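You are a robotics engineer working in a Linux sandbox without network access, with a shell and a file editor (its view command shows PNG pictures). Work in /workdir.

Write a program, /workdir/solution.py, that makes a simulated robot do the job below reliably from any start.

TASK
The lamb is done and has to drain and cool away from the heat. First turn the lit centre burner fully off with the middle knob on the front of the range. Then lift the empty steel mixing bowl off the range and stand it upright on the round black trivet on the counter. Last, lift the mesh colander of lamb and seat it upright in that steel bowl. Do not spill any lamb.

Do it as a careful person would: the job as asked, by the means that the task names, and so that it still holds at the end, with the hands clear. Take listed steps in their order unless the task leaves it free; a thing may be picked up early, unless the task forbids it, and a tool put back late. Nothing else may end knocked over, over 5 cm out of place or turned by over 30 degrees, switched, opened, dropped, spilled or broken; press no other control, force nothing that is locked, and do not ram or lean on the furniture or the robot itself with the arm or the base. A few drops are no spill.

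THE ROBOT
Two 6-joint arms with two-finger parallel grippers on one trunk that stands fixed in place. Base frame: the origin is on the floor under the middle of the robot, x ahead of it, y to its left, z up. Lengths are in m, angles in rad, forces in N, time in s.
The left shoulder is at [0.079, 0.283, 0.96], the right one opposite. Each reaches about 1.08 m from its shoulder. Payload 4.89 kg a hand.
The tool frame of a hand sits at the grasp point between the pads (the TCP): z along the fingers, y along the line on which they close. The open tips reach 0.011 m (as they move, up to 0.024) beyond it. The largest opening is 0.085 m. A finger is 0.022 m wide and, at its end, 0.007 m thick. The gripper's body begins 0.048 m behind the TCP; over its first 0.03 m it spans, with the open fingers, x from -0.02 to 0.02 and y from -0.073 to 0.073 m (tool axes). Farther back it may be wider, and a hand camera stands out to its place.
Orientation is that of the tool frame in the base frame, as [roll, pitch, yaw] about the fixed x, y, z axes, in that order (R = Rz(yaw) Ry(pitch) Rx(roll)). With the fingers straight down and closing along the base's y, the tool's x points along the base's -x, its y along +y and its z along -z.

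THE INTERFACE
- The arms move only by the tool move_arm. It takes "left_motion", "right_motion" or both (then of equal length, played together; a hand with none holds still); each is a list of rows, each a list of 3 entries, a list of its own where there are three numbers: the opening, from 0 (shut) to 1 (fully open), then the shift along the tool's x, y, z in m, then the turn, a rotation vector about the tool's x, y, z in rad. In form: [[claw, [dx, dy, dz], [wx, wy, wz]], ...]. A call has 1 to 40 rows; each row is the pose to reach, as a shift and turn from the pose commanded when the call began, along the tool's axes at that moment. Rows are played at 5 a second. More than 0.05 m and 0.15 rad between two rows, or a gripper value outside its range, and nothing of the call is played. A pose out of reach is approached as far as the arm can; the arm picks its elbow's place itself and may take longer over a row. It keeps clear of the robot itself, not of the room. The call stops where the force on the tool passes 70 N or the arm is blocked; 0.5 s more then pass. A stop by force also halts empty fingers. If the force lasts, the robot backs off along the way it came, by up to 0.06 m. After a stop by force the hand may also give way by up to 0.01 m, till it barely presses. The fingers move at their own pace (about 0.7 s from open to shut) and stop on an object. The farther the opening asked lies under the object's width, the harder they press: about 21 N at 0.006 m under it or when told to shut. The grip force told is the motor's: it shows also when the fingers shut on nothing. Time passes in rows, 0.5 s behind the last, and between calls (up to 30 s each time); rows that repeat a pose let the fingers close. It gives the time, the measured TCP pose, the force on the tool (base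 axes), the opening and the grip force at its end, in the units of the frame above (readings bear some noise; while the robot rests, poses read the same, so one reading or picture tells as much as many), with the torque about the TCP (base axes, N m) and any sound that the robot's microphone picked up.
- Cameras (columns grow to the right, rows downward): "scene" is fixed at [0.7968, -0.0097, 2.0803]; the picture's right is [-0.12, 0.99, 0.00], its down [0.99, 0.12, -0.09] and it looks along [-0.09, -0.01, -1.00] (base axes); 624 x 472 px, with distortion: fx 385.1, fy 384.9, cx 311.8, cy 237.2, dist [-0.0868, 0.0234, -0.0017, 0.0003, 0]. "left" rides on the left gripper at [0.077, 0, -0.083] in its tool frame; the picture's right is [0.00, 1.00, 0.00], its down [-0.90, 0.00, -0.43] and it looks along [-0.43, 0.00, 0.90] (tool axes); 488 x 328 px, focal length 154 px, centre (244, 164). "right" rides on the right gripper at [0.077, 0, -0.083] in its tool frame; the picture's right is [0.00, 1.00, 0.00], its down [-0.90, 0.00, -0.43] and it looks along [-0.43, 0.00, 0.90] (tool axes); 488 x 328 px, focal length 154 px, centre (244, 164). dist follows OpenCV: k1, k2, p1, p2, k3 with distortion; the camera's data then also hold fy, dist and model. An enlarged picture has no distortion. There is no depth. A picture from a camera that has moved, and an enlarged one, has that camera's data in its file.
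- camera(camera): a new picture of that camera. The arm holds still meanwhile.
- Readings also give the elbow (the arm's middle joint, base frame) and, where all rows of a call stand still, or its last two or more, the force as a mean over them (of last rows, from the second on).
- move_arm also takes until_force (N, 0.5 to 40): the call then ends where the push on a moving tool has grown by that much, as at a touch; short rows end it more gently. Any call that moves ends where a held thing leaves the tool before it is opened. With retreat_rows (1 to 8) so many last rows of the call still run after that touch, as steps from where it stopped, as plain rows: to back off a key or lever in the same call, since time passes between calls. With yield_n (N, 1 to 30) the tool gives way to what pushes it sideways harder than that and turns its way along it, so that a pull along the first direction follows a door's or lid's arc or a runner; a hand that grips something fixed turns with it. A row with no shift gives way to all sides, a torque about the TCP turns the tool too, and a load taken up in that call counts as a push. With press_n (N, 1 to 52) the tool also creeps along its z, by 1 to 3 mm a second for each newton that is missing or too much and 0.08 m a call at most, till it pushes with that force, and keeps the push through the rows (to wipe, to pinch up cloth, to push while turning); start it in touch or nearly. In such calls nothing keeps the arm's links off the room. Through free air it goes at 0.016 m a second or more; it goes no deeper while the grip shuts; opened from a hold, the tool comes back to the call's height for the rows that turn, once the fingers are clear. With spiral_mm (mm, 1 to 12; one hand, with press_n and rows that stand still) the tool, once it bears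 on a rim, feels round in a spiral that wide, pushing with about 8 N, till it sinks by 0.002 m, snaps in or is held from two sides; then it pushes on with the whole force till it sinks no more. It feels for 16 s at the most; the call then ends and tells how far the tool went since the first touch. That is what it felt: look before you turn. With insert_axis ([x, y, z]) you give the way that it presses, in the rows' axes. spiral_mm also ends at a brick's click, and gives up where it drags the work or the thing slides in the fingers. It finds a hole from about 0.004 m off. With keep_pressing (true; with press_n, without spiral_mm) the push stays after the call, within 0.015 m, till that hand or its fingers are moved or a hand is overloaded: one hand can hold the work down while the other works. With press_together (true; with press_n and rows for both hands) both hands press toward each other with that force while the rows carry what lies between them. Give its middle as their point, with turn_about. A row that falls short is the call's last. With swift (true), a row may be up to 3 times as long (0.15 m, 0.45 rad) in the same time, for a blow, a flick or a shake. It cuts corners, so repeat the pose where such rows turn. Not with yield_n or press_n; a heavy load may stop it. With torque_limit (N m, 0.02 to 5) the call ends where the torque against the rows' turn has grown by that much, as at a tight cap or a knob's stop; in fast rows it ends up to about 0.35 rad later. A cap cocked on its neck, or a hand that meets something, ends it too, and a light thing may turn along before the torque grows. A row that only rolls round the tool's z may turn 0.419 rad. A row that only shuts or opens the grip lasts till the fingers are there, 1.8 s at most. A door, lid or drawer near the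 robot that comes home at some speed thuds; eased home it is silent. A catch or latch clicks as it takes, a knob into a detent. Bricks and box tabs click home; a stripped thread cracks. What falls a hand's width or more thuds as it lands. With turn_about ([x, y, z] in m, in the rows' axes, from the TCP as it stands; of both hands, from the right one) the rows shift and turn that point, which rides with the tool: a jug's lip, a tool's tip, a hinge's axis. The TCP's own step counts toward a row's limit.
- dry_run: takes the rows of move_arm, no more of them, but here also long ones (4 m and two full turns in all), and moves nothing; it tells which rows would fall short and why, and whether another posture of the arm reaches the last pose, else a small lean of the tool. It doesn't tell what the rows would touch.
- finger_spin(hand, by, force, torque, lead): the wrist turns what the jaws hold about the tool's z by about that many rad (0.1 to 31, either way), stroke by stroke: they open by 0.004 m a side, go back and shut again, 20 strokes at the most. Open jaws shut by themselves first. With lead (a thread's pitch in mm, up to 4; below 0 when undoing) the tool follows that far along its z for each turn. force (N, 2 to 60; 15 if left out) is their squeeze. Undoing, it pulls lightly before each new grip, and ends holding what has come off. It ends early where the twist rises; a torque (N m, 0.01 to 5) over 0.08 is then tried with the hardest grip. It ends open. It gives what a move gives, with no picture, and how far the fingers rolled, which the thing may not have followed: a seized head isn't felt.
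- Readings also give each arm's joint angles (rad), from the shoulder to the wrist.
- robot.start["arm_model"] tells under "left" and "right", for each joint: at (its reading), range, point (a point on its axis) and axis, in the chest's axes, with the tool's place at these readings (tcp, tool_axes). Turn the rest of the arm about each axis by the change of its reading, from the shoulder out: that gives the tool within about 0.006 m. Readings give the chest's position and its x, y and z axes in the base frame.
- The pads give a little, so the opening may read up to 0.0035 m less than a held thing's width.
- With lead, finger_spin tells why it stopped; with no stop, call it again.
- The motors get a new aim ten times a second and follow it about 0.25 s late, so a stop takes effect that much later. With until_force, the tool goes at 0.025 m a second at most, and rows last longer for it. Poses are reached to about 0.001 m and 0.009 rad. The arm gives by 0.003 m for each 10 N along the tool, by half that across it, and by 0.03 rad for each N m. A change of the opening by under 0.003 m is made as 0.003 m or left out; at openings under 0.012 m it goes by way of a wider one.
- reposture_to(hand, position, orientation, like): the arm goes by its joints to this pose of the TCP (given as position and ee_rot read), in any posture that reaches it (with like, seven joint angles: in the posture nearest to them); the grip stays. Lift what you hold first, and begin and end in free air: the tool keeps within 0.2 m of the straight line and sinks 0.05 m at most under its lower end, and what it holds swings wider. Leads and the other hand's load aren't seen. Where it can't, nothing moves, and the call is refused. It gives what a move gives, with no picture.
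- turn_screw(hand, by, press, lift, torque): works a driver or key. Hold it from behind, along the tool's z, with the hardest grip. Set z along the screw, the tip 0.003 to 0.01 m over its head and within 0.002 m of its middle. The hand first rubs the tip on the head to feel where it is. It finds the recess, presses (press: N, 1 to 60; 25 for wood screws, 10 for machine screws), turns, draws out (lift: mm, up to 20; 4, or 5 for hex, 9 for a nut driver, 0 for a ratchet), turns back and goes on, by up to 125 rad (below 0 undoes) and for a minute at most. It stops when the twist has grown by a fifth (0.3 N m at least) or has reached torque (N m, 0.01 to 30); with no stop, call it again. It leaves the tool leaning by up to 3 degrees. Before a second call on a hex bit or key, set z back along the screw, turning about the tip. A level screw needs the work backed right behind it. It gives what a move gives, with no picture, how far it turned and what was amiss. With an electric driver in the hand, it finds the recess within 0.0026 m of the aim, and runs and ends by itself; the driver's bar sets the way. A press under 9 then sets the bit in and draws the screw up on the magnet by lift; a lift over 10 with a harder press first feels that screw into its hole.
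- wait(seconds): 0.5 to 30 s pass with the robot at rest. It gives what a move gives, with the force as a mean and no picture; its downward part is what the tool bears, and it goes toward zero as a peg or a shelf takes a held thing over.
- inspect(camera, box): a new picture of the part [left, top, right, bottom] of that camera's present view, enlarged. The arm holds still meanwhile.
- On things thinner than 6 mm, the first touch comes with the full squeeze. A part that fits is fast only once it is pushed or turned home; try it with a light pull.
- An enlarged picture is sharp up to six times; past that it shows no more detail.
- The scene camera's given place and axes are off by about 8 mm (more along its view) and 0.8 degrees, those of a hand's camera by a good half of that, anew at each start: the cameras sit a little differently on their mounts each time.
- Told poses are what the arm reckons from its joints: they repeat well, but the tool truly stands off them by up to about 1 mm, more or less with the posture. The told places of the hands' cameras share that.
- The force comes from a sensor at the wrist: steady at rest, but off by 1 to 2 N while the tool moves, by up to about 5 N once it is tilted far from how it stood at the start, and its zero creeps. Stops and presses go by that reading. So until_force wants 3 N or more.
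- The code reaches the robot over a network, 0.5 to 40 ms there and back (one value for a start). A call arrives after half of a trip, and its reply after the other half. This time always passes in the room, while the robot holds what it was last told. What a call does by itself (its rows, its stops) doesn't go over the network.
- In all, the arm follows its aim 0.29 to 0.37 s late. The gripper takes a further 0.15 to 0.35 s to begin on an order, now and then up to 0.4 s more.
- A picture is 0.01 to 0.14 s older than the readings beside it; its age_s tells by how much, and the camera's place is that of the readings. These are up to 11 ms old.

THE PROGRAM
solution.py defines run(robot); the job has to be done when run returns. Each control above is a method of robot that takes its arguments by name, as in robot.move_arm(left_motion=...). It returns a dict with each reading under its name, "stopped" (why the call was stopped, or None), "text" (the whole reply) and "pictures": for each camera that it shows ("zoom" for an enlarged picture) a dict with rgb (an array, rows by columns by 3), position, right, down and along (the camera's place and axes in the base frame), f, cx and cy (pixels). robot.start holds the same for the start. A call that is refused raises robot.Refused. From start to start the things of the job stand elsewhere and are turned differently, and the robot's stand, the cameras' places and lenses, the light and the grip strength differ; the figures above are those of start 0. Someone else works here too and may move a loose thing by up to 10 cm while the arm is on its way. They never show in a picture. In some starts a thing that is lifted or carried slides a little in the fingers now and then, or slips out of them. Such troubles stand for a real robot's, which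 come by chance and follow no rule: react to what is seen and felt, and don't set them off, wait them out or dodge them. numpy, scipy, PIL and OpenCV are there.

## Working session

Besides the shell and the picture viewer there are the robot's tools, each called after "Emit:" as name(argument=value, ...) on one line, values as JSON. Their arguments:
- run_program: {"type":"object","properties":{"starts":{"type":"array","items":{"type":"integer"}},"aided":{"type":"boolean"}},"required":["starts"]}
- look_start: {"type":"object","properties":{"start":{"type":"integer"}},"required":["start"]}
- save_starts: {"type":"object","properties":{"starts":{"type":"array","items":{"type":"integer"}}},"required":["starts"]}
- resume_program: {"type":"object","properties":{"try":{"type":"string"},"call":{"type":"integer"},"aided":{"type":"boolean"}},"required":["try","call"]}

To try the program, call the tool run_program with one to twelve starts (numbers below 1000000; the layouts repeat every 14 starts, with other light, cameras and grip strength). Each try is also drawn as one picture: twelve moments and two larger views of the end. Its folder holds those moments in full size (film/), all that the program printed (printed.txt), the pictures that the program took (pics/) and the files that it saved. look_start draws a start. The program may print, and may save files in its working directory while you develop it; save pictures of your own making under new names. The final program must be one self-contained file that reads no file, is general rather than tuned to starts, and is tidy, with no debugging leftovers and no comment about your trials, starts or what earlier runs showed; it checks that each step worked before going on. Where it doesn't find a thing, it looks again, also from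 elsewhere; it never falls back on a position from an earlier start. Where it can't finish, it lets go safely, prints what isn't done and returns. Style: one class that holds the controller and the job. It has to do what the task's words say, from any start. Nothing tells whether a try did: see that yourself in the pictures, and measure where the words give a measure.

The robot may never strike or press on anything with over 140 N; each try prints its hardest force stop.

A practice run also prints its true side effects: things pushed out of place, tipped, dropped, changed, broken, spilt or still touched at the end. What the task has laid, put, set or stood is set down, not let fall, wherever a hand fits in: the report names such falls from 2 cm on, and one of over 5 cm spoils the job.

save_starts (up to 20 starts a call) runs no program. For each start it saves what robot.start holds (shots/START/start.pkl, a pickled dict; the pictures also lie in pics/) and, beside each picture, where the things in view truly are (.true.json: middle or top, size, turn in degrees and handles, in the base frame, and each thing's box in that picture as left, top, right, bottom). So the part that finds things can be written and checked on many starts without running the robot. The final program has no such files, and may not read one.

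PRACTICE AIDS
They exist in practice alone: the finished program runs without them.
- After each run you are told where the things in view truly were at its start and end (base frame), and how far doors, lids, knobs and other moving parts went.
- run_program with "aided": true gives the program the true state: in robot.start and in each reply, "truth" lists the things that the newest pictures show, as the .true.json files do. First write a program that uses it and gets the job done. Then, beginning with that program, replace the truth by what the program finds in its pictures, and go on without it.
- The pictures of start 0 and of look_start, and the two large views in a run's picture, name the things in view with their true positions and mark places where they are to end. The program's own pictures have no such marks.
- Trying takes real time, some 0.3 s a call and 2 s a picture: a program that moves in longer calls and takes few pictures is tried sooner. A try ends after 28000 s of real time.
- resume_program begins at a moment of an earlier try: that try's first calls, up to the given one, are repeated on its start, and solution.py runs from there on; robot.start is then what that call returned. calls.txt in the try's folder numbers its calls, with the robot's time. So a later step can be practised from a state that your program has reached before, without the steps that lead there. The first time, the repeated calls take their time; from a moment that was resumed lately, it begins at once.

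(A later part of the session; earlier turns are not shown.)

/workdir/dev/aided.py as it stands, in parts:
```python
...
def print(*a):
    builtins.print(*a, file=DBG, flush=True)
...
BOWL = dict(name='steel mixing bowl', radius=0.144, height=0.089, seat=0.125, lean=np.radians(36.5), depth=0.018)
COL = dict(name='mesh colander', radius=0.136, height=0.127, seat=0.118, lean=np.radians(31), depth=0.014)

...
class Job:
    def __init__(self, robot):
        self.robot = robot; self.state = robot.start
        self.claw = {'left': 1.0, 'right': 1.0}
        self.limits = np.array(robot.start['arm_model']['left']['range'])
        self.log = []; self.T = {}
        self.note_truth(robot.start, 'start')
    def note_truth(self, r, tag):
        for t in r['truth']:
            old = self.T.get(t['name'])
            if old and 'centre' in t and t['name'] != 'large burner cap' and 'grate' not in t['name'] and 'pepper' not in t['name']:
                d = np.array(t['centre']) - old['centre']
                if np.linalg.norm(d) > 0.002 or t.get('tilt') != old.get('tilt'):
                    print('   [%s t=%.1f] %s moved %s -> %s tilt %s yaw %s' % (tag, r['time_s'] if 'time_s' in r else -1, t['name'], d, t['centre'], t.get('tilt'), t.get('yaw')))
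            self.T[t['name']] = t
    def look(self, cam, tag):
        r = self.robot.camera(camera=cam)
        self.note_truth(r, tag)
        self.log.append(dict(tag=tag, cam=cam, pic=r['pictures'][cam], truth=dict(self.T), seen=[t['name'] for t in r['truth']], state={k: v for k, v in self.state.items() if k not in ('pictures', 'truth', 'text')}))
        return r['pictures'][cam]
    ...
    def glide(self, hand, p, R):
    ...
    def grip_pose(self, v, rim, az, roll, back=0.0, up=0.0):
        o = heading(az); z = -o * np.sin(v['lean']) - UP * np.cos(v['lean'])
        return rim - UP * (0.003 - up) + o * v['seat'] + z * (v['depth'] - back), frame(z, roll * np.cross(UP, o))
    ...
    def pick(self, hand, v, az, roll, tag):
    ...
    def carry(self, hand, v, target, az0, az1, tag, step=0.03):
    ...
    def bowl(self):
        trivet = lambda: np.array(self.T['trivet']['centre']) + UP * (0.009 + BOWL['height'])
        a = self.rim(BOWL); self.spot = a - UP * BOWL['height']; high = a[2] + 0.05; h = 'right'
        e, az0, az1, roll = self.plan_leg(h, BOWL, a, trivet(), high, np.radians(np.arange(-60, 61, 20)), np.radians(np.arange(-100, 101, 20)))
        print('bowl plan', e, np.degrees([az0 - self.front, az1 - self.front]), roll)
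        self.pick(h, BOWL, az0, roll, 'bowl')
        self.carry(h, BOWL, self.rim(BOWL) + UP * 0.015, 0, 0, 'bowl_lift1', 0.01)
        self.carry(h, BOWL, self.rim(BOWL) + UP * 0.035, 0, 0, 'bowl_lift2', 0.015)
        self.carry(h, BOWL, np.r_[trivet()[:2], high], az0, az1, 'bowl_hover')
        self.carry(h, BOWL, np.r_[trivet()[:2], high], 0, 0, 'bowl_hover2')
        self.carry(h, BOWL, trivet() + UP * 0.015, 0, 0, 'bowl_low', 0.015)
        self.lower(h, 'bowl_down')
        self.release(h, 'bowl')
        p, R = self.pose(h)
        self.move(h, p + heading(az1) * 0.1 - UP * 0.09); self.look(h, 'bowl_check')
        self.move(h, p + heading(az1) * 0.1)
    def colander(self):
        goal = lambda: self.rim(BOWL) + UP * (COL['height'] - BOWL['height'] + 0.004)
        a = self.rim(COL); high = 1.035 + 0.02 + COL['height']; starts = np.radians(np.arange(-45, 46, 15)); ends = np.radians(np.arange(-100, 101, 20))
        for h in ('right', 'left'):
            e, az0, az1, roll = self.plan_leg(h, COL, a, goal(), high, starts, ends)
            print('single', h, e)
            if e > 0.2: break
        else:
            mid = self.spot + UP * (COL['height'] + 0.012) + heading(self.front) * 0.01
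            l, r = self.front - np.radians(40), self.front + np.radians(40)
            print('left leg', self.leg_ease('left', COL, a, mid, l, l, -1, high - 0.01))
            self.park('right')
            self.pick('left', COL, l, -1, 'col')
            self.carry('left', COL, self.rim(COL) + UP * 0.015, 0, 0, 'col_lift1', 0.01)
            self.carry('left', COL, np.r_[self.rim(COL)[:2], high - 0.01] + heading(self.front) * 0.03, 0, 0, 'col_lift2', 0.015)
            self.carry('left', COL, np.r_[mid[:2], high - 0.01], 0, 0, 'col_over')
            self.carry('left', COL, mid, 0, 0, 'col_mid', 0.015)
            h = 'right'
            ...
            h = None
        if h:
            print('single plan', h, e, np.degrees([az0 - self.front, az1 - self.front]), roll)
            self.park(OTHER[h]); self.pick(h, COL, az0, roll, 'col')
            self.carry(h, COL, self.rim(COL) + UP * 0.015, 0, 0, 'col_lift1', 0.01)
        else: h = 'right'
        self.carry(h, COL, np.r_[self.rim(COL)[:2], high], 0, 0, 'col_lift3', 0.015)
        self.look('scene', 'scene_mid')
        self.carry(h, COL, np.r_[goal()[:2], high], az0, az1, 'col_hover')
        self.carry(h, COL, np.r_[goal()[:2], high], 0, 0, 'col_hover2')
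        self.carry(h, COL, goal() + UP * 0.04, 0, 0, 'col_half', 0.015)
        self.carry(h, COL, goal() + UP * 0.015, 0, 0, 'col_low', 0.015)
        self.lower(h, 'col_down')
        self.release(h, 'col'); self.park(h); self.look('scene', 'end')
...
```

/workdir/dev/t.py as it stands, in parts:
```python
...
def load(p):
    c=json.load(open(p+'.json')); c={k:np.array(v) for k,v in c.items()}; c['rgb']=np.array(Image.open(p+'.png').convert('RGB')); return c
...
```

Emit:
run_program(starts=[1,2,3,4,5,7,10,12], aided=true)

```text
start 1: the program ran to its end; ended at 188 s after 139 calls; force stops 0; side effects: none; picture: runs/008_start1/film.png
truly, at the start (base frame, m): centre burner knob middle [0.765, 0.2, 0.832], turned to 90.0 degrees (shut 0.0, open 165.0); steel mixing bowl middle [0.941, -0.021, 0.99], turned -90.0 degrees; trivet middle [0.819, -0.437, 0.929], turned 76.0 degrees; mesh colander middle [0.931, 0.429, 1.009], turned -90.0 degrees; bowl top [0.941, -0.021, 0.949], turned -90.0 degrees; wooden spatula middle [0.86, 0.144, 0.949], turned 84.0 degrees
truly, at the end (base frame, m): centre burner knob middle [0.765, 0.2, 0.832], turned to -0.0 degrees (shut 0.0, open 165.0); steel mixing bowl middle [0.814, -0.437, 0.983], turned -91.0 degrees; trivet middle [0.819, -0.437, 0.929], turned 76.0 degrees; mesh colander middle [0.818, -0.436, 1.006], turned -127.0 degrees; bowl top [0.814, -0.437, 0.942], turned -91.0 degrees
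truly, parts that move: centre burner knob turns from 0 (shut) to 165 (open) degrees: 90 at the start, -0 to 91.8 on the way, -0 at the end; front left burner knob turns from 0 (shut) to 165 (open) degrees: 0 at the start, 0 to 0 on the way, 0 at the end; front right burner knob turns from 0 (shut) to 165 (open) degrees: 0 at the start, 0 to 0 on the way, 0 at the end; back left burner knob turns from 0 (shut) to 165 (open) degrees: 0 at the start, 0 to 0 on the way, 0 at the end; back right burner knob turns from 0 (shut) to 165 (open) degrees: 0 at the start, 0 to 0 on the way, 0 at the end; oven light knob turns from 0 (shut) to 90 (open) degrees: 0 at the start, 0 to 0 on the way, 0 at the end; oven dial turns from 0 (shut) to 260 (open) degrees: 0 at the start, 0 to 0 on the way, 0 at the end; oven door turns from 0 (shut) to 88 (open) degrees: -0 at the start, -0 to -0 on the way, -0 at the end

start 2: the program ran to its end; ended at 183 s after 139 calls; force stops 0; side effects: none; picture: runs/008_start2/film.png
truly, at the start (base frame, m): centre burner knob middle [0.715, 0.2, 0.832], turned to 90.0 degrees (shut 0.0, open 165.0); steel mixing bowl middle [0.891, -0.021, 0.99], turned -90.0 degrees; trivet middle [0.754, -0.382, 0.929], turned 37.0 degrees; mesh colander middle [0.881, 0.429, 1.009], turned -90.0 degrees; bowl top [0.891, -0.021, 0.949], turned -90.0 degrees; wooden spatula middle [0.81, 0.144, 0.949], turned 84.0 degrees; front left burner knob middle [0.715, 0.355, 0.832], turned to 0.0 degrees (shut 0.0, open 165.0)
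truly, at the end (base frame, m): centre burner knob middle [0.715, 0.2, 0.832], turned to -0.0 degrees (shut 0.0, open 165.0); steel mixing bowl middle [0.748, -0.383, 0.983], turned -91.0 degrees; trivet middle [0.754, -0.382, 0.929], turned 37.0 degrees; mesh colander middle [0.751, -0.382, 1.006], turned -127.0 degrees; bowl top [0.748, -0.383, 0.942], turned -91.0 degrees
truly, parts that move: centre burner knob turns from 0 (shut) to 165 (open) degrees: 90 at the start, -0 to 90 on the way, -0 at the end; front left burner knob turns from 0 (shut) to 165 (open) degrees: 0 at the start, 0 to 0 on the way, 0 at the end; front right burner knob turns from 0 (shut) to 165 (open) degrees: 0 at the start, 0 to 0 on the way, 0 at the end; back left burner knob turns from 0 (shut) to 165 (open) degrees: 0 at the start, 0 to 0 on the way, 0 at the end; back right burner knob turns from 0 (shut) to 165 (open) degrees: 0 at the start, 0 to 0 on the way, 0 at the end; oven light knob turns from 0 (shut) to 90 (open) degrees: 0 at the start, 0 to 0 on the way, 0 at the end; oven dial turns from 0 (shut) to 260 (open) degrees: 0 at the start, 0 to 0 on the way, 0 at the end; oven door turns from 0 (shut) to 88 (open) degrees: -0 at the start, -0 to -0 on the way, -0 at the end

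start 3: the program ran to its end; ended at 188 s after 139 calls; force stops 0; side effects: none; picture: runs/008_start3/film.png
truly, at the start (base frame, m): centre burner knob middle [0.765, 0.2, 0.832], turned to 90.0 degrees (shut 0.0, open 165.0); steel mixing bowl middle [0.941, -0.021, 0.99], turned -90.0 degrees; trivet middle [0.781, -0.436, 0.929], turned 150.0 degrees; mesh colander middle [0.931, 0.429, 1.009], turned -90.0 degrees; bowl top [0.941, -0.021, 0.949], turned -90.0 degrees
truly, at the end (base frame, m): centre burner knob middle [0.765, 0.2, 0.832], turned to -0.0 degrees (shut 0.0, open 165.0); steel mixing bowl middle [0.775, -0.435, 0.983], turned -91.0 degrees; trivet middle [0.781, -0.436, 0.929], turned 150.0 degrees; mesh colander middle [0.779, -0.434, 1.006], turned -127.0 degrees; bowl top [0.775, -0.435, 0.942], turned -91.0 degrees
truly, parts that move: centre burner knob turns from 0 (shut) to 165 (open) degrees: 90 at the start, -0 to 90 on the way, -0 at the end; front left burner knob turns from 0 (shut) to 165 (open) degrees: 0 at the start, 0 to 0 on the way, 0 at the end; front right burner knob turns from 0 (shut) to 165 (open) degrees: 0 at the start, 0 to 0 on the way, 0 at the end; back left burner knob turns from 0 (shut) to 165 (open) degrees: 0 at the start, 0 to 0 on the way, 0 at the end; back right burner knob turns from 0 (shut) to 165 (open) degrees: 0 at the start, 0 to 0 on the way, 0 at the end; oven light knob turns from 0 (shut) to 90 (open) degrees: 0 at the start, 0 to 0 on the way, 0 at the end; oven dial turns from 0 (shut) to 260 (open) degrees: 0 at the start, 0 to 0 on the way, 0 at the end; oven door turns from 0 (shut) to 88 (open) degrees: -0 at the start, -0 to -0 on the way, -0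 at the end

start 4: the program ran to its end; ended at 181 s after 139 calls; force stops 0; side effects: none; picture: runs/008_start4/film.png
truly, at the start (base frame, m): centre burner knob middle [0.715, 0.2, 0.832], turned to 90.0 degrees (shut 0.0, open 165.0); steel mixing bowl middle [0.891, -0.021, 0.99], turned -90.0 degrees; trivet middle [0.711, -0.379, 0.929], turned -94.0 degrees; mesh colander middle [0.881, 0.429, 1.009], turned -90.0 degrees; bowl top [0.891, -0.021, 0.949], turned -90.0 degrees; oven dial middle [0.715, -0.125, 0.832], turned to 0.0 degrees (shut 0.0, open 260.0); back right burner knob middle [0.715, -0.04, 0.832], turned to 0.0 degrees (shut 0.0, open 165.0); front right burner knob middle [0.715, 0.045, 0.832], turned to 0.0 degrees (shut 0.0, open 165.0)
truly, at the end (base frame, m): centre burner knob middle [0.715, 0.2, 0.832], turned to 0.2 degrees (shut 0.0, open 165.0); steel mixing bowl middle [0.706, -0.38, 0.983], turned -111.0 degrees; trivet middle [0.711, -0.379, 0.929], turned -94.0 degrees; mesh colander middle [0.709, -0.381, 1.006], turned -128.0 degrees; bowl top [0.706, -0.38, 0.942], turned -111.0 degrees
truly, parts that move: centre burner knob turns from 0 (shut) to 165 (open) degrees: 90 at the start, 0.1 to 90 on the way, 0.2 at the end; oven dial turns from 0 (shut) to 260 (open) degrees: 0 at the start, 0 to 0 on the way, 0 at the end; back right burner knob turns from 0 (shut) to 165 (open) degrees: 0 at the start, 0 to 0 on the way, 0 at the end; front right burner knob turns from 0 (shut) to 165 (open) degrees: 0 at the start, 0 to 0 on the way, 0 at the end; front left burner knob turns from 0 (shut) to 165 (open) degrees: 0 at the start, 0 to 0 on the way, 0 at the end; back left burner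 knob turns from 0 (shut) to 165 (open) degrees: 0 at the start, 0 to 0 on the way, 0 at the end; oven light knob turns from 0 (shut) to 90 (open) degrees: 0 at the start, 0 to 0 on the way, 0 at the end; oven door turns from 0 (shut) to 88 (open) degrees: -0 at the start, -0 to -0 on the way, -0 at the end

start 5: the program ran to its end; ended at 146 s after 110 calls; force stops 0; side effects: none; picture: runs/008_start5/film.png
truly, at the start (base frame, m): centre burner knob middle [0.716, 0.25, 0.832], turned to 90.0 degrees (shut 0.0, open 165.0); steel mixing bowl middle [0.891, 0.028, 0.99], turned -90.0 degrees; trivet middle [0.73, -0.298, 0.929], turned -180.0 degrees; mesh colander middle [0.881, 0.479, 1.009], turned -90.0 degrees; bowl top [0.891, 0.028, 0.949], turned -90.0 degrees
truly, at the end (base frame, m): centre burner knob middle [0.716, 0.25, 0.832], turned to 0.0 degrees (shut 0.0, open 165.0); steel mixing bowl middle [0.731, -0.298, 0.983], turned -91.0 degrees; trivet middle [0.73, -0.298, 0.929], turned -180.0 degrees; mesh colander middle [0.73, -0.298, 1.006], turned -130.0 degrees; bowl top [0.731, -0.298, 0.942], turned -91.0 degrees
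truly, parts that move: centre burner knob turns from 0 (shut) to 165 (open) degrees: 90 at the start, -0 to 90.7 on the way, 0 at the end; front left burner knob turns from 0 (shut) to 165 (open) degrees: 0 at the start, 0 to 0 on the way, 0 at the end; front right burner knob turns from 0 (shut) to 165 (open) degrees: 0 at the start, 0 to 0 on the way, 0 at the end; back left burner knob turns from 0 (shut) to 165 (open) degrees: 0 at the start, 0 to 0 on the way, 0 at the end; back right burner knob turns from 0 (shut) to 165 (open) degrees: 0 at the start, 0 to 0 on the way, 0 at the end; oven light knob turns from 0 (shut) to 90 (open) degrees: 0 at the start, 0 to 0 on the way, 0 at the end; oven dial turns from 0 (shut) to 260 (open) degrees: 0 at the start, 0 to 0 on the way, 0 at the end; oven door turns from 0 (shut) to 88 (open) degrees: -0 at the start, -0 to -0 on the way, -0 at the end

start 7: the program ran to its end; ended at 191 s after 139 calls; force stops 0; side effects: none; picture: runs/008_start7/film.png
truly, at the start (base frame, m): centre burner knob middle [0.766, 0.2, 0.832], turned to 90.0 degrees (shut 0.0, open 165.0); steel mixing bowl middle [0.941, -0.022, 0.99], turned -90.0 degrees; trivet middle [0.797, -0.491, 0.929], turned -40.0 degrees; mesh colander middle [0.931, 0.429, 1.009], turned -90.0 degrees; bowl top [0.941, -0.022, 0.949], turned -90.0 degrees
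truly, at the end (base frame, m): centre burner knob middle [0.766, 0.2, 0.832], turned to -0.0 degrees (shut 0.0, open 165.0); steel mixing bowl middle [0.792, -0.491, 0.983], turned -91.0 degrees; trivet middle [0.797, -0.491, 0.929], turned -40.0 degrees; mesh colander middle [0.796, -0.484, 1.006], turned -123.0 degrees; bowl top [0.792, -0.491, 0.942], turned -91.0 degrees
truly, parts that move: centre burner knob turns from 0 (shut) to 165 (open) degrees: 90 at the start, -0 to 90.6 on the way, -0 at the end; front right burner knob turns from 0 (shut) to 165 (open) degrees: 0 at the start, 0 to 0 on the way, 0 at the end; front left burner knob turns from 0 (shut) to 165 (open) degrees: 0 at the start, 0 to 0 on the way, 0 at the end; back right burner knob turns from 0 (shut) to 165 (open) degrees: 0 at the start, 0 to 0 on the way, 0 at the end; back left burner knob turns from 0 (shut) to 165 (open) degrees: 0 at the start, 0 to 0 on the way, 0 at the end; oven dial turns from 0 (shut) to 260 (open) degrees: 0 at the start, 0 to 0 on the way, 0 at the end; oven light knob turns from 0 (shut) to 90 (open) degrees: 0 at the start, 0 to 0 on the way, 0 at the end; oven door turns from 0 (shut) to 88 (open) degrees: -0 at the start, -0 to -0 on the way, -0 at the end

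start 10: the program ran to its end; ended at 185 s after 139 calls; force stops 0; side effects: none; picture: runs/008_start10/film.png
truly, at the start (base frame, m): centre burner knob middle [0.715, 0.15, 0.832], turned to 90.0 degrees (shut 0.0, open 165.0); steel mixing bowl middle [0.891, -0.071, 0.99], turned -90.0 degrees; trivet middle [0.764, -0.593, 0.929], turned 23.0 degrees; mesh colander middle [0.881, 0.379, 1.009], turned -90.0 degrees; bowl top [0.891, -0.071, 0.949], turned -90.0 degrees
truly, at the end (base frame, m): centre burner knob middle [0.715, 0.15, 0.832], turned to 0.4 degrees (shut 0.0, open 165.0); steel mixing bowl middle [0.761, -0.593, 0.983], turned -91.0 degrees; trivet middle [0.764, -0.593, 0.929], turned 23.0 degrees; mesh colander middle [0.764, -0.594, 1.006], turned -128.0 degrees; bowl top [0.761, -0.593, 0.942], turned -91.0 degrees
truly, parts that move: centre burner knob turns from 0 (shut) to 165 (open) degrees: 90 at the start, 0.4 to 90 on the way, 0.4 at the end; front left burner knob turns from 0 (shut) to 165 (open) degrees: 0 at the start, 0 to 0 on the way, 0 at the end; back left burner knob turns from 0 (shut) to 165 (open) degrees: 0 at the start, 0 to 0 on the way, 0 at the end; front right burner knob turns from 0 (shut) to 165 (open) degrees: 0 at the start, 0 to 0 on the way, 0 at the end; back right burner knob turns from 0 (shut) to 165 (open) degrees: 0 at the start, 0 to 0 on the way, 0 at the end; oven dial turns from 0 (shut) to 260 (open) degrees: 0 at the start, 0 to 0 on the way, 0 at the end; oven light knob turns from 0 (shut) to 90 (open) degrees: 0 at the start, 0 to 0 on the way, 0 at the end; oven door turns from 0 (shut) to 88 (open) degrees: -0 at the start, -0 to -0 on the way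, -0 at the end

start 12: the program ran to its end; ended at 145 s after 110 calls; force stops 0; side effects: none; picture: runs/008_start12/film.png
truly, at the start (base frame, m): centre burner knob middle [0.647, -0.294, 0.832], turned to 90.0 degrees (shut 0.0, open 165.0); steel mixing bowl middle [0.615, -0.574, 0.99], turned -135.0 degrees; trivet middle [0.221, -0.789, 0.929], turned 135.0 degrees; mesh colander middle [0.926, -0.249, 1.009], turned -135.0 degrees; bowl top [0.615, -0.574, 0.949], turned -135.0 degrees; large burner cap middle [0.624, -0.594, 0.908], turned -135.0 degrees; wooden spatula middle [0.675, -0.4, 0.949], turned 39.0 degrees; oven dial middle [0.418, -0.524, 0.832], turned to 0.0 degrees (shut 0.0, open 260.0); back right burner knob middle [0.478, -0.463, 0.832], turned to 0.0 degrees (shut 0.0, open 165.0); burner grate middle [0.706, -0.682, 0.916], turned -135.0 degrees; front right burner knob middle [0.538, -0.403, 0.832], turned to 0.0 degrees (shut 0.0, open 165.0); hollowed pepper middle [0.46, -0.905, 0.964], turned -135.0 degrees
truly, at the end (base frame, m): centre burner knob middle [0.647, -0.294, 0.832], turned to -0.0 degrees (shut 0.0, open 165.0); steel mixing bowl middle [0.22, -0.789, 0.983], turned 147.0 degrees; trivet middle [0.221, -0.789, 0.929], turned 135.0 degrees; mesh colander middle [0.221, -0.79, 1.006], turned -107.0 degrees; bowl top [0.22, -0.789, 0.942], turned 147.0 degrees; wooden spatula middle [0.675, -0.4, 0.949], turned 39.0 degrees; oven dial middle [0.418, -0.524, 0.832], turned to 0.0 degrees (shut 0.0, open 260.0); large burner cap middle [0.624, -0.594, 0.908], turned -135.0 degrees; back right burner knob middle [0.478, -0.463, 0.832], turned to 0.0 degrees (shut 0.0, open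 165.0)
truly, parts that move: centre burner knob turns from 0 (shut) to 165 (open) degrees: 90 at the start, -0 to 91.2 on the way, -0 at the end; oven dial turns from 0 (shut) to 260 (open) degrees: 0 at the start, 0 to 0 on the way, 0 at the end; back right burner knob turns from 0 (shut) to 165 (open) degrees: 0 at the start, 0 to 0 on the way, 0 at the end; front right burner knob turns from 0 (shut) to 165 (open) degrees: 0 at the start, 0 to 0 on the way, 0 at the end; front left burner knob turns from 0 (shut) to 165 (open) degrees: 0 at the start, 0 to 0 on the way, 0 at the end; back left burner knob turns from 0 (shut) to 165 (open) degrees: 0 at the start, 0 to 0 on the way, 0 at the end; oven light knob turns from 0 (shut) to 90 (open) degrees: 0 at the start, 0 to 0 on the way, 0 at the end; oven door turns from 0 (shut) to 88 (open) degrees: -0 at the start, -0 to -0 on the way, -0 at the end
```

```bash
cd /workdir; cat > dev/slip.py <<'E'
import pickle,sys,glob,numpy as np
from scipy.spatial.transform import Rotation
np.set_printoptions(precision=1,suppress=True,linewidth=170)
for d in sys.argv[1:]:
    L=pickle.load(open(d+'/log.pkl','rb')); prev=None; out=[]
    for e in L:
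        t=e['tag']; h=e['cam']
        if h=='scene' or not any(k in t for k in('shut','lift','hover','low','over','mid','half')): continue
        n='steel mixing bowl' if t.startswith('bowl') else 'mesh colander'
        p=np.array(e['state'][h+'_position']); R=Rotation.from_euler('xyz',e['state'][h+'_ee_rot']).as_matrix()
        rel=R.T@(np.array(e['truth'][n]['centre'])-p)*1000
        if 'shut' in t: out.append('\n    %s %s tilt %s w %.1f f %.0f'%(t,rel,e['truth'][n]['tilt'],e['state'][h+'_grip_width']*1000,e['state'][h+'_grasp_force']))
        elif np.linalg.norm(rel-prev)>3.5: out.append('| %s d%s tilt %s w %.1f'%(t,rel-prev,e['truth'][n]['tilt'],e['state'][h+'_grip_width']*1000))
        prev=rel
    print(d,' '.join(out))
E
python3 dev/slip.py runs/008_start*; grep -h "plan\|SHORT\|leg" runs/008_start{5,7,12}/dbg.txt | cut -c1-200; grep "moved" runs/008_start*/dbg.txt | grep -v "lift\|hover\|low\|shut\|down\|over\|mid\|half" | cut -c1-150 | grep -v "give_open\|bowl_open" | head -30
```

```text
runs/008_start1 
    bowl_shut [  1.5 -85.5  88.9] tilt 1 w 9.2 f 23 
    col_shut [ 6.4 79.7 98.1] tilt 1 w 10.8 f 23 
    take_shut [ -1.9 -82.3  93.8] tilt 2 w 12.1 f 23
runs/008_start10 
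    bowl_shut [  1.9 -86.4  87.9] tilt 0 w 9.6 f 42 
    col_shut [ 6.  84.1 95. ] tilt 3 w 11.5 f 41 | col_lift2 d[-1.2 -4.3  3.8] tilt 2 w 12.0 
    take_shut [  1.2 -82.6  94.4] tilt 2 w 12.5 f 41
runs/008_start12 
    bowl_shut [ -3.3 -85.3  89.2] tilt 1 w 9.3 f 20 
    col_shut [ 3.9 79.8 98.7] tilt 1 w 11.6 f 21
runs/008_start2 
    bowl_shut [  1.5 -86.5  87.9] tilt 1 w 9.3 f 20 
    col_shut [ 8.  79.4 98.2] tilt 1 w 11.2 f 20 
    take_shut [ -2.  -82.1  94.8] tilt 2 w 12.2 f 19 | col_lift3 d[ 3.5 -1.1 -1.2] tilt 2 w 11.5
runs/008_start3 
    bowl_shut [  2.3 -85.8  89. ] tilt 0 w 9.2 f 20 
    col_shut [ 7.  78.7 97.8] tilt 1 w 10.8 f 20 
    take_shut [ -2.1 -80.7  96.1] tilt 2 w 12.4 f 19 | col_lift3 d[ 3.8 -2.  -1. ] tilt 2 w 11.9
runs/008_start4 
    bowl_shut [  1.3 -85.7  88.5] tilt 0 w 9.6 f 36 
    col_shut [ 5.  84.1 94.8] tilt 3 w 11.5 f 35 
    take_shut [ -0.  -83.4  94.7] tilt 2 w 12.0 f 36
runs/008_start5 
    bowl_shut [  1.2 -85.7  88.1] tilt 0 w 9.6 f 37 
    col_shut [  0.3 -84.1  96.6] tilt 2 w 13.2 f 36 | col_hover d[-0.2  5.3  4.9] tilt 0 w 14.0
runs/008_start7 
    bowl_shut [  0.2 -85.4  89.2] tilt 1 w 9.2 f 22 
    col_shut [ 5.8 79.7 99. ] tilt 1 w 10.8 f 22 
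    take_shut [ -0.8 -83.   93.3] tilt 2 w 12.0 f 21
bowl plan 0.5118547377507081 [0. 0.] 1
single plan left 0.540631096779191 [  0. -40.] 1
bowl plan 0.6526529978930671 [0. 0.] 1
left leg 0.37828825389282983
right leg 0.6224941697994621 [40.  0.] 1
bowl plan 0.5555295495279587 [ -20. -100.] 1
single plan right 0.5850905577946346 [15. 40.] -1
runs/008_start1/dbg.txt:   [col_open t=-1.0] steel mixing bowl moved [-0.004  0.     0.   ] -> [0.816, -0.437, 0.983] tilt 1 yaw -91.0
runs/008_start1/dbg.txt:   [col_open t=-1.0] mesh colander moved [-0.001  0.001 -0.002] -> [0.82, -0.436, 1.006] tilt 1 yaw -126.0
runs/008_start1/dbg.txt:   [col_back t=-1.0] steel mixing bowl moved [-0.002  0.     0.   ] -> [0.814, -0.437, 0.983] tilt 0 yaw -91.0
runs/008_start1/dbg.txt:   [col_back t=-1.0] mesh colander moved [-0.002  0.     0.   ] -> [0.818, -0.436, 1.006] tilt 0 yaw -127.0
runs/008_start10/dbg.txt:   [give_back t=-1.0] mesh colander moved [-0.001  0.001  0.   ] -> [0.888, -0.067, 1.029] tilt 2 yaw -88.0
runs/008_start10/dbg.txt:   [col_open t=-1.0] steel mixing bowl moved [-0.003  0.     0.   ] -> [0.763, -0.594, 0.983] tilt 1 yaw -91.0
runs/008_start10/dbg.txt:   [col_open t=-1.0] mesh colander moved [-0.001  0.001 -0.001] -> [0.766, -0.594, 1.006] tilt 1 yaw -128.0
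runs/008_start10/dbg.txt:   [col_back t=-1.0] steel mixing bowl moved [-0.002  0.001  0.   ] -> [0.761, -0.593, 0.983] tilt 0 yaw -91.0
runs/008_start10/dbg.txt:   [col_back t=-1.0] mesh colander moved [-0.002  0.     0.   ] -> [0.764, -0.594, 1.006] tilt 0 yaw -128.0
runs/008_start12/dbg.txt:   [col_open t=-1.0] mesh colander moved [0.001 0.    0.   ] -> [0.221, -0.79, 1.006] tilt 0 yaw -107.0
runs/008_start2/dbg.txt:   [col_open t=-1.0] steel mixing bowl moved [-0.003  0.     0.   ] -> [0.751, -0.383, 0.983] tilt 0 yaw -91.0
runs/008_start2/dbg.txt:   [col_open t=-1.0] mesh colander moved [-0.001  0.001 -0.001] -> [0.754, -0.382, 1.006] tilt 0 yaw -127.0
runs/008_start2/dbg.txt:   [col_back t=-1.0] steel mixing bowl moved [-0.003  0.     0.   ] -> [0.748, -0.383, 0.983] tilt 0 yaw -91.0
runs/008_start2/dbg.txt:   [col_back t=-1.0] mesh colander moved [-0.003  0.     0.   ] -> [0.751, -0.382, 1.006] tilt 0 yaw -127.0
runs/008_start3/dbg.txt:   [give_back t=-1.0] mesh colander moved [0.    0.002 0.002] -> [0.938, -0.017, 1.029] tilt 2 yaw -88.0
runs/008_start3/dbg.txt:   [col_open t=-1.0] steel mixing bowl moved [-0.003  0.     0.   ] -> [0.778, -0.435, 0.983] tilt 1 yaw -91.0
runs/008_start3/dbg.txt:   [col_open t=-1.0] mesh colander moved [-0.001  0.002 -0.001] -> [0.781, -0.434, 1.007] tilt 1 yaw -127.0
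runs/008_start3/dbg.txt:   [col_back t=-1.0] steel mixing bowl moved [-0.003  0.     0.   ] -> [0.775, -0.435, 0.983] tilt 0 yaw -91.0
runs/008_start3/dbg.txt:   [col_back t=-1.0] mesh colander moved [-0.002  0.    -0.001] -> [0.779, -0.434, 1.006] tilt 0 yaw -127.0
runs/008_start4/dbg.txt:   [take_high t=-1.0] mesh colander moved [ 0.     0.002 -0.003] -> [0.881, -0.019, 1.017] tilt 2 yaw -86.0
runs/008_start4/dbg.txt:   [col_open t=-1.0] steel mixing bowl moved [-0.004 -0.001  0.   ] -> [0.708, -0.38, 0.983] tilt 1 yaw -111.0
runs/008_start4/dbg.txt:   [col_open t=-1.0] mesh colander moved [-0.001 -0.002 -0.002] -> [0.711, -0.381, 1.006] tilt 1 yaw -128.0
runs/008_start4/dbg.txt:   [col_back t=-1.0] steel mixing bowl moved [-0.002  0.     0.   ] -> [0.706, -0.38, 0.983] tilt 0 yaw -111.0
runs/008_start4/dbg.txt:   [col_back t=-1.0] mesh colander moved [-0.002  0.     0.   ] -> [0.709, -0.381, 1.006] tilt 0 yaw -128.0
runs/008_start7/dbg.txt:   [give_back t=-1.0] mesh colander moved [-0.001  0.002  0.001] -> [0.937, -0.018, 1.031] tilt 3 yaw -88.0
runs/008_start7/dbg.txt:   [col_open t=-1.0] steel mixing bowl moved [-0.005  0.     0.   ] -> [0.793, -0.491, 0.983] tilt 0 yaw -90.0
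runs/008_start7/dbg.txt:   [col_open t=-1.0] mesh colander moved [-0.002  0.007 -0.004] -> [0.797, -0.484, 1.006] tilt 0 yaw -123.0
```

```bash
cd /workdir; cat > dev/show.py <<'E'
import pickle,sys,numpy as np,cv2
from PIL import Image
d=sys.argv[1]; tags=sys.argv[2].split(','); nc=int(sys.argv[3]) if len(sys.argv)>3 else 3
L=pickle.load(open(d+'/log.pkl','rb'))
ims=[]
for e in L:
    if e['tag'] in tags:
        im=cv2.resize(e['pic']['rgb'],(488,328)).copy(); cv2.putText(im,e['tag'],(3,12),0,0.45,(255,255,0)); ims.append(im)
while len(ims)%nc: ims.append(np.zeros_like(ims[0]))
Image.fromarray(np.vstack([np.hstack(ims[i:i+nc]) for i in range(0,len(ims),nc)])).save('dev/v.png')
E
python3 dev/show.py runs/008_start3 row,rowzoom,knobwide,knobwide_off,bowl_high,bowl_pre,bowl_hover,bowl_check,col_high,take_high,col_hover,col_half,col_above
```

```text
(no output)
```

View /workdir/dev/v.png

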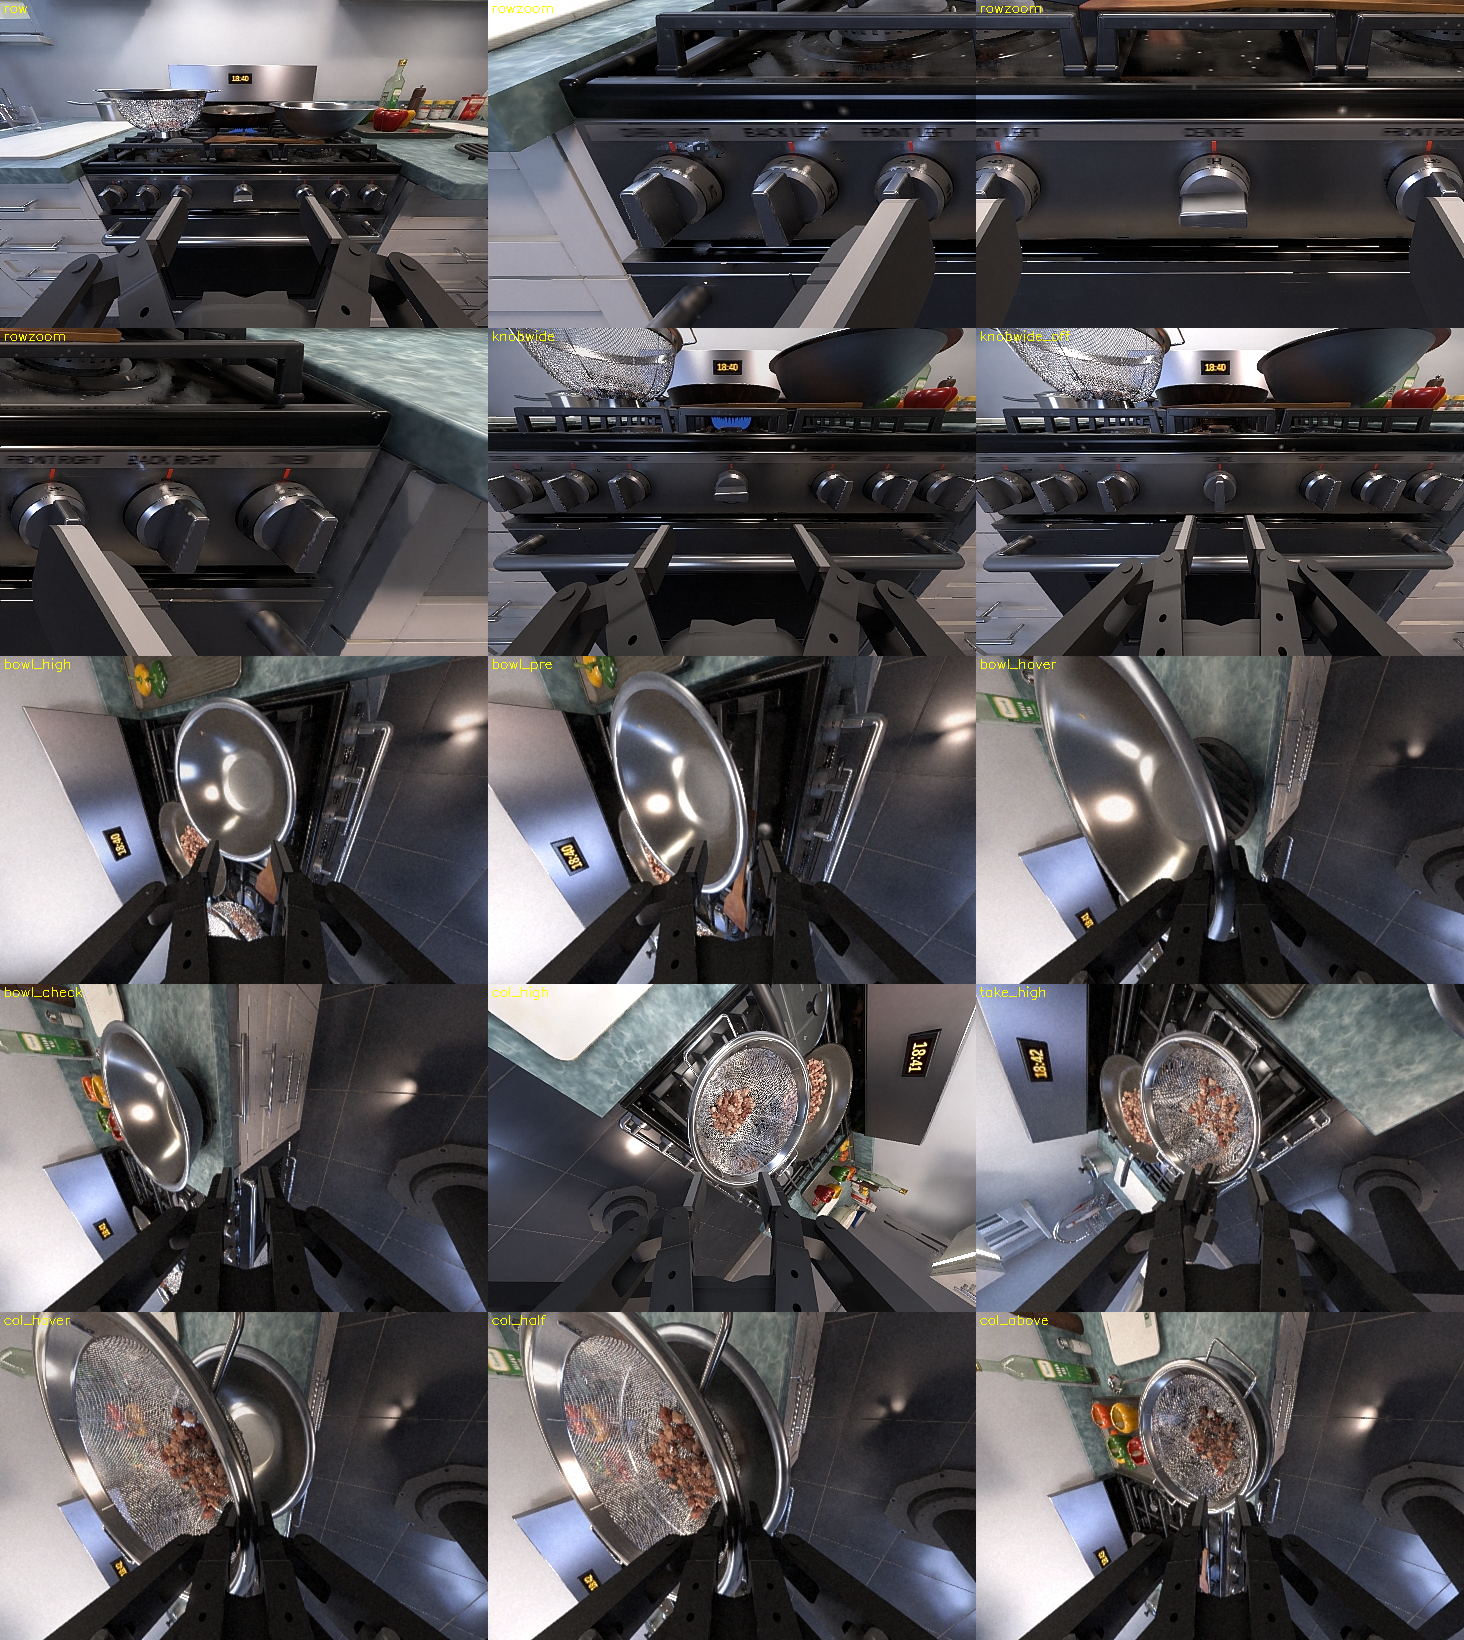

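```bash
cd /workdir; python3 - <<'E'
s=open('dev/aided.py').read()
s=s.replace("""        self.pick(h, BOWL, az0, roll, 'bowl')
""","""        self.glide(h, *self.grip_pose(BOWL, trivet(), az1, roll, 0.07, 0.09)); self.look(h, 'trivet_high')
        self.pick(h, BOWL, az0, roll, 'bowl')
""")
s=s.replace("""        self.carry(h, BOWL, np.r_[trivet()[:2], high], az0, az1, 'bowl_hover')
""","""        self.carry(h, BOWL, np.r_[trivet()[:2], high], az0, az1, 'bowl_hover'); self.look('scene', 'scene_bowl_hover')
""")
s=s.replace("""        self.carry(h, COL, np.r_[goal()[:2], high], az0, az1, 'col_hover')
""","""        self.carry(h, COL, np.r_[goal()[:2], high], az0, az1, 'col_hover'); self.look('scene', 'scene_col_hover')
""")
s=s.replace("np.radians(40), self.front + np.radians(40)","np.radians(36), self.front + np.radians(36)")
s=s.replace("seat=0.118, lean=np.radians(31), depth=0.014","seat=0.119, lean=np.radians(33), depth=0.011")
s=s.replace("        self.log = []; self.T = {}","        self.log = []; self.T = {}")
s=s.replace("""        self.note_truth(robot.start, 'start')
""","""        self.note_truth(robot.start, 'start')
        self.log.append(dict(tag='start', cam='scene', pic=robot.start['pictures']['scene'], truth=dict(self.T), state={}))
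""")
open('dev/aided.py','w').write(s)
E
cp dev/aided.py solution.py
```

```text
(no output)
```

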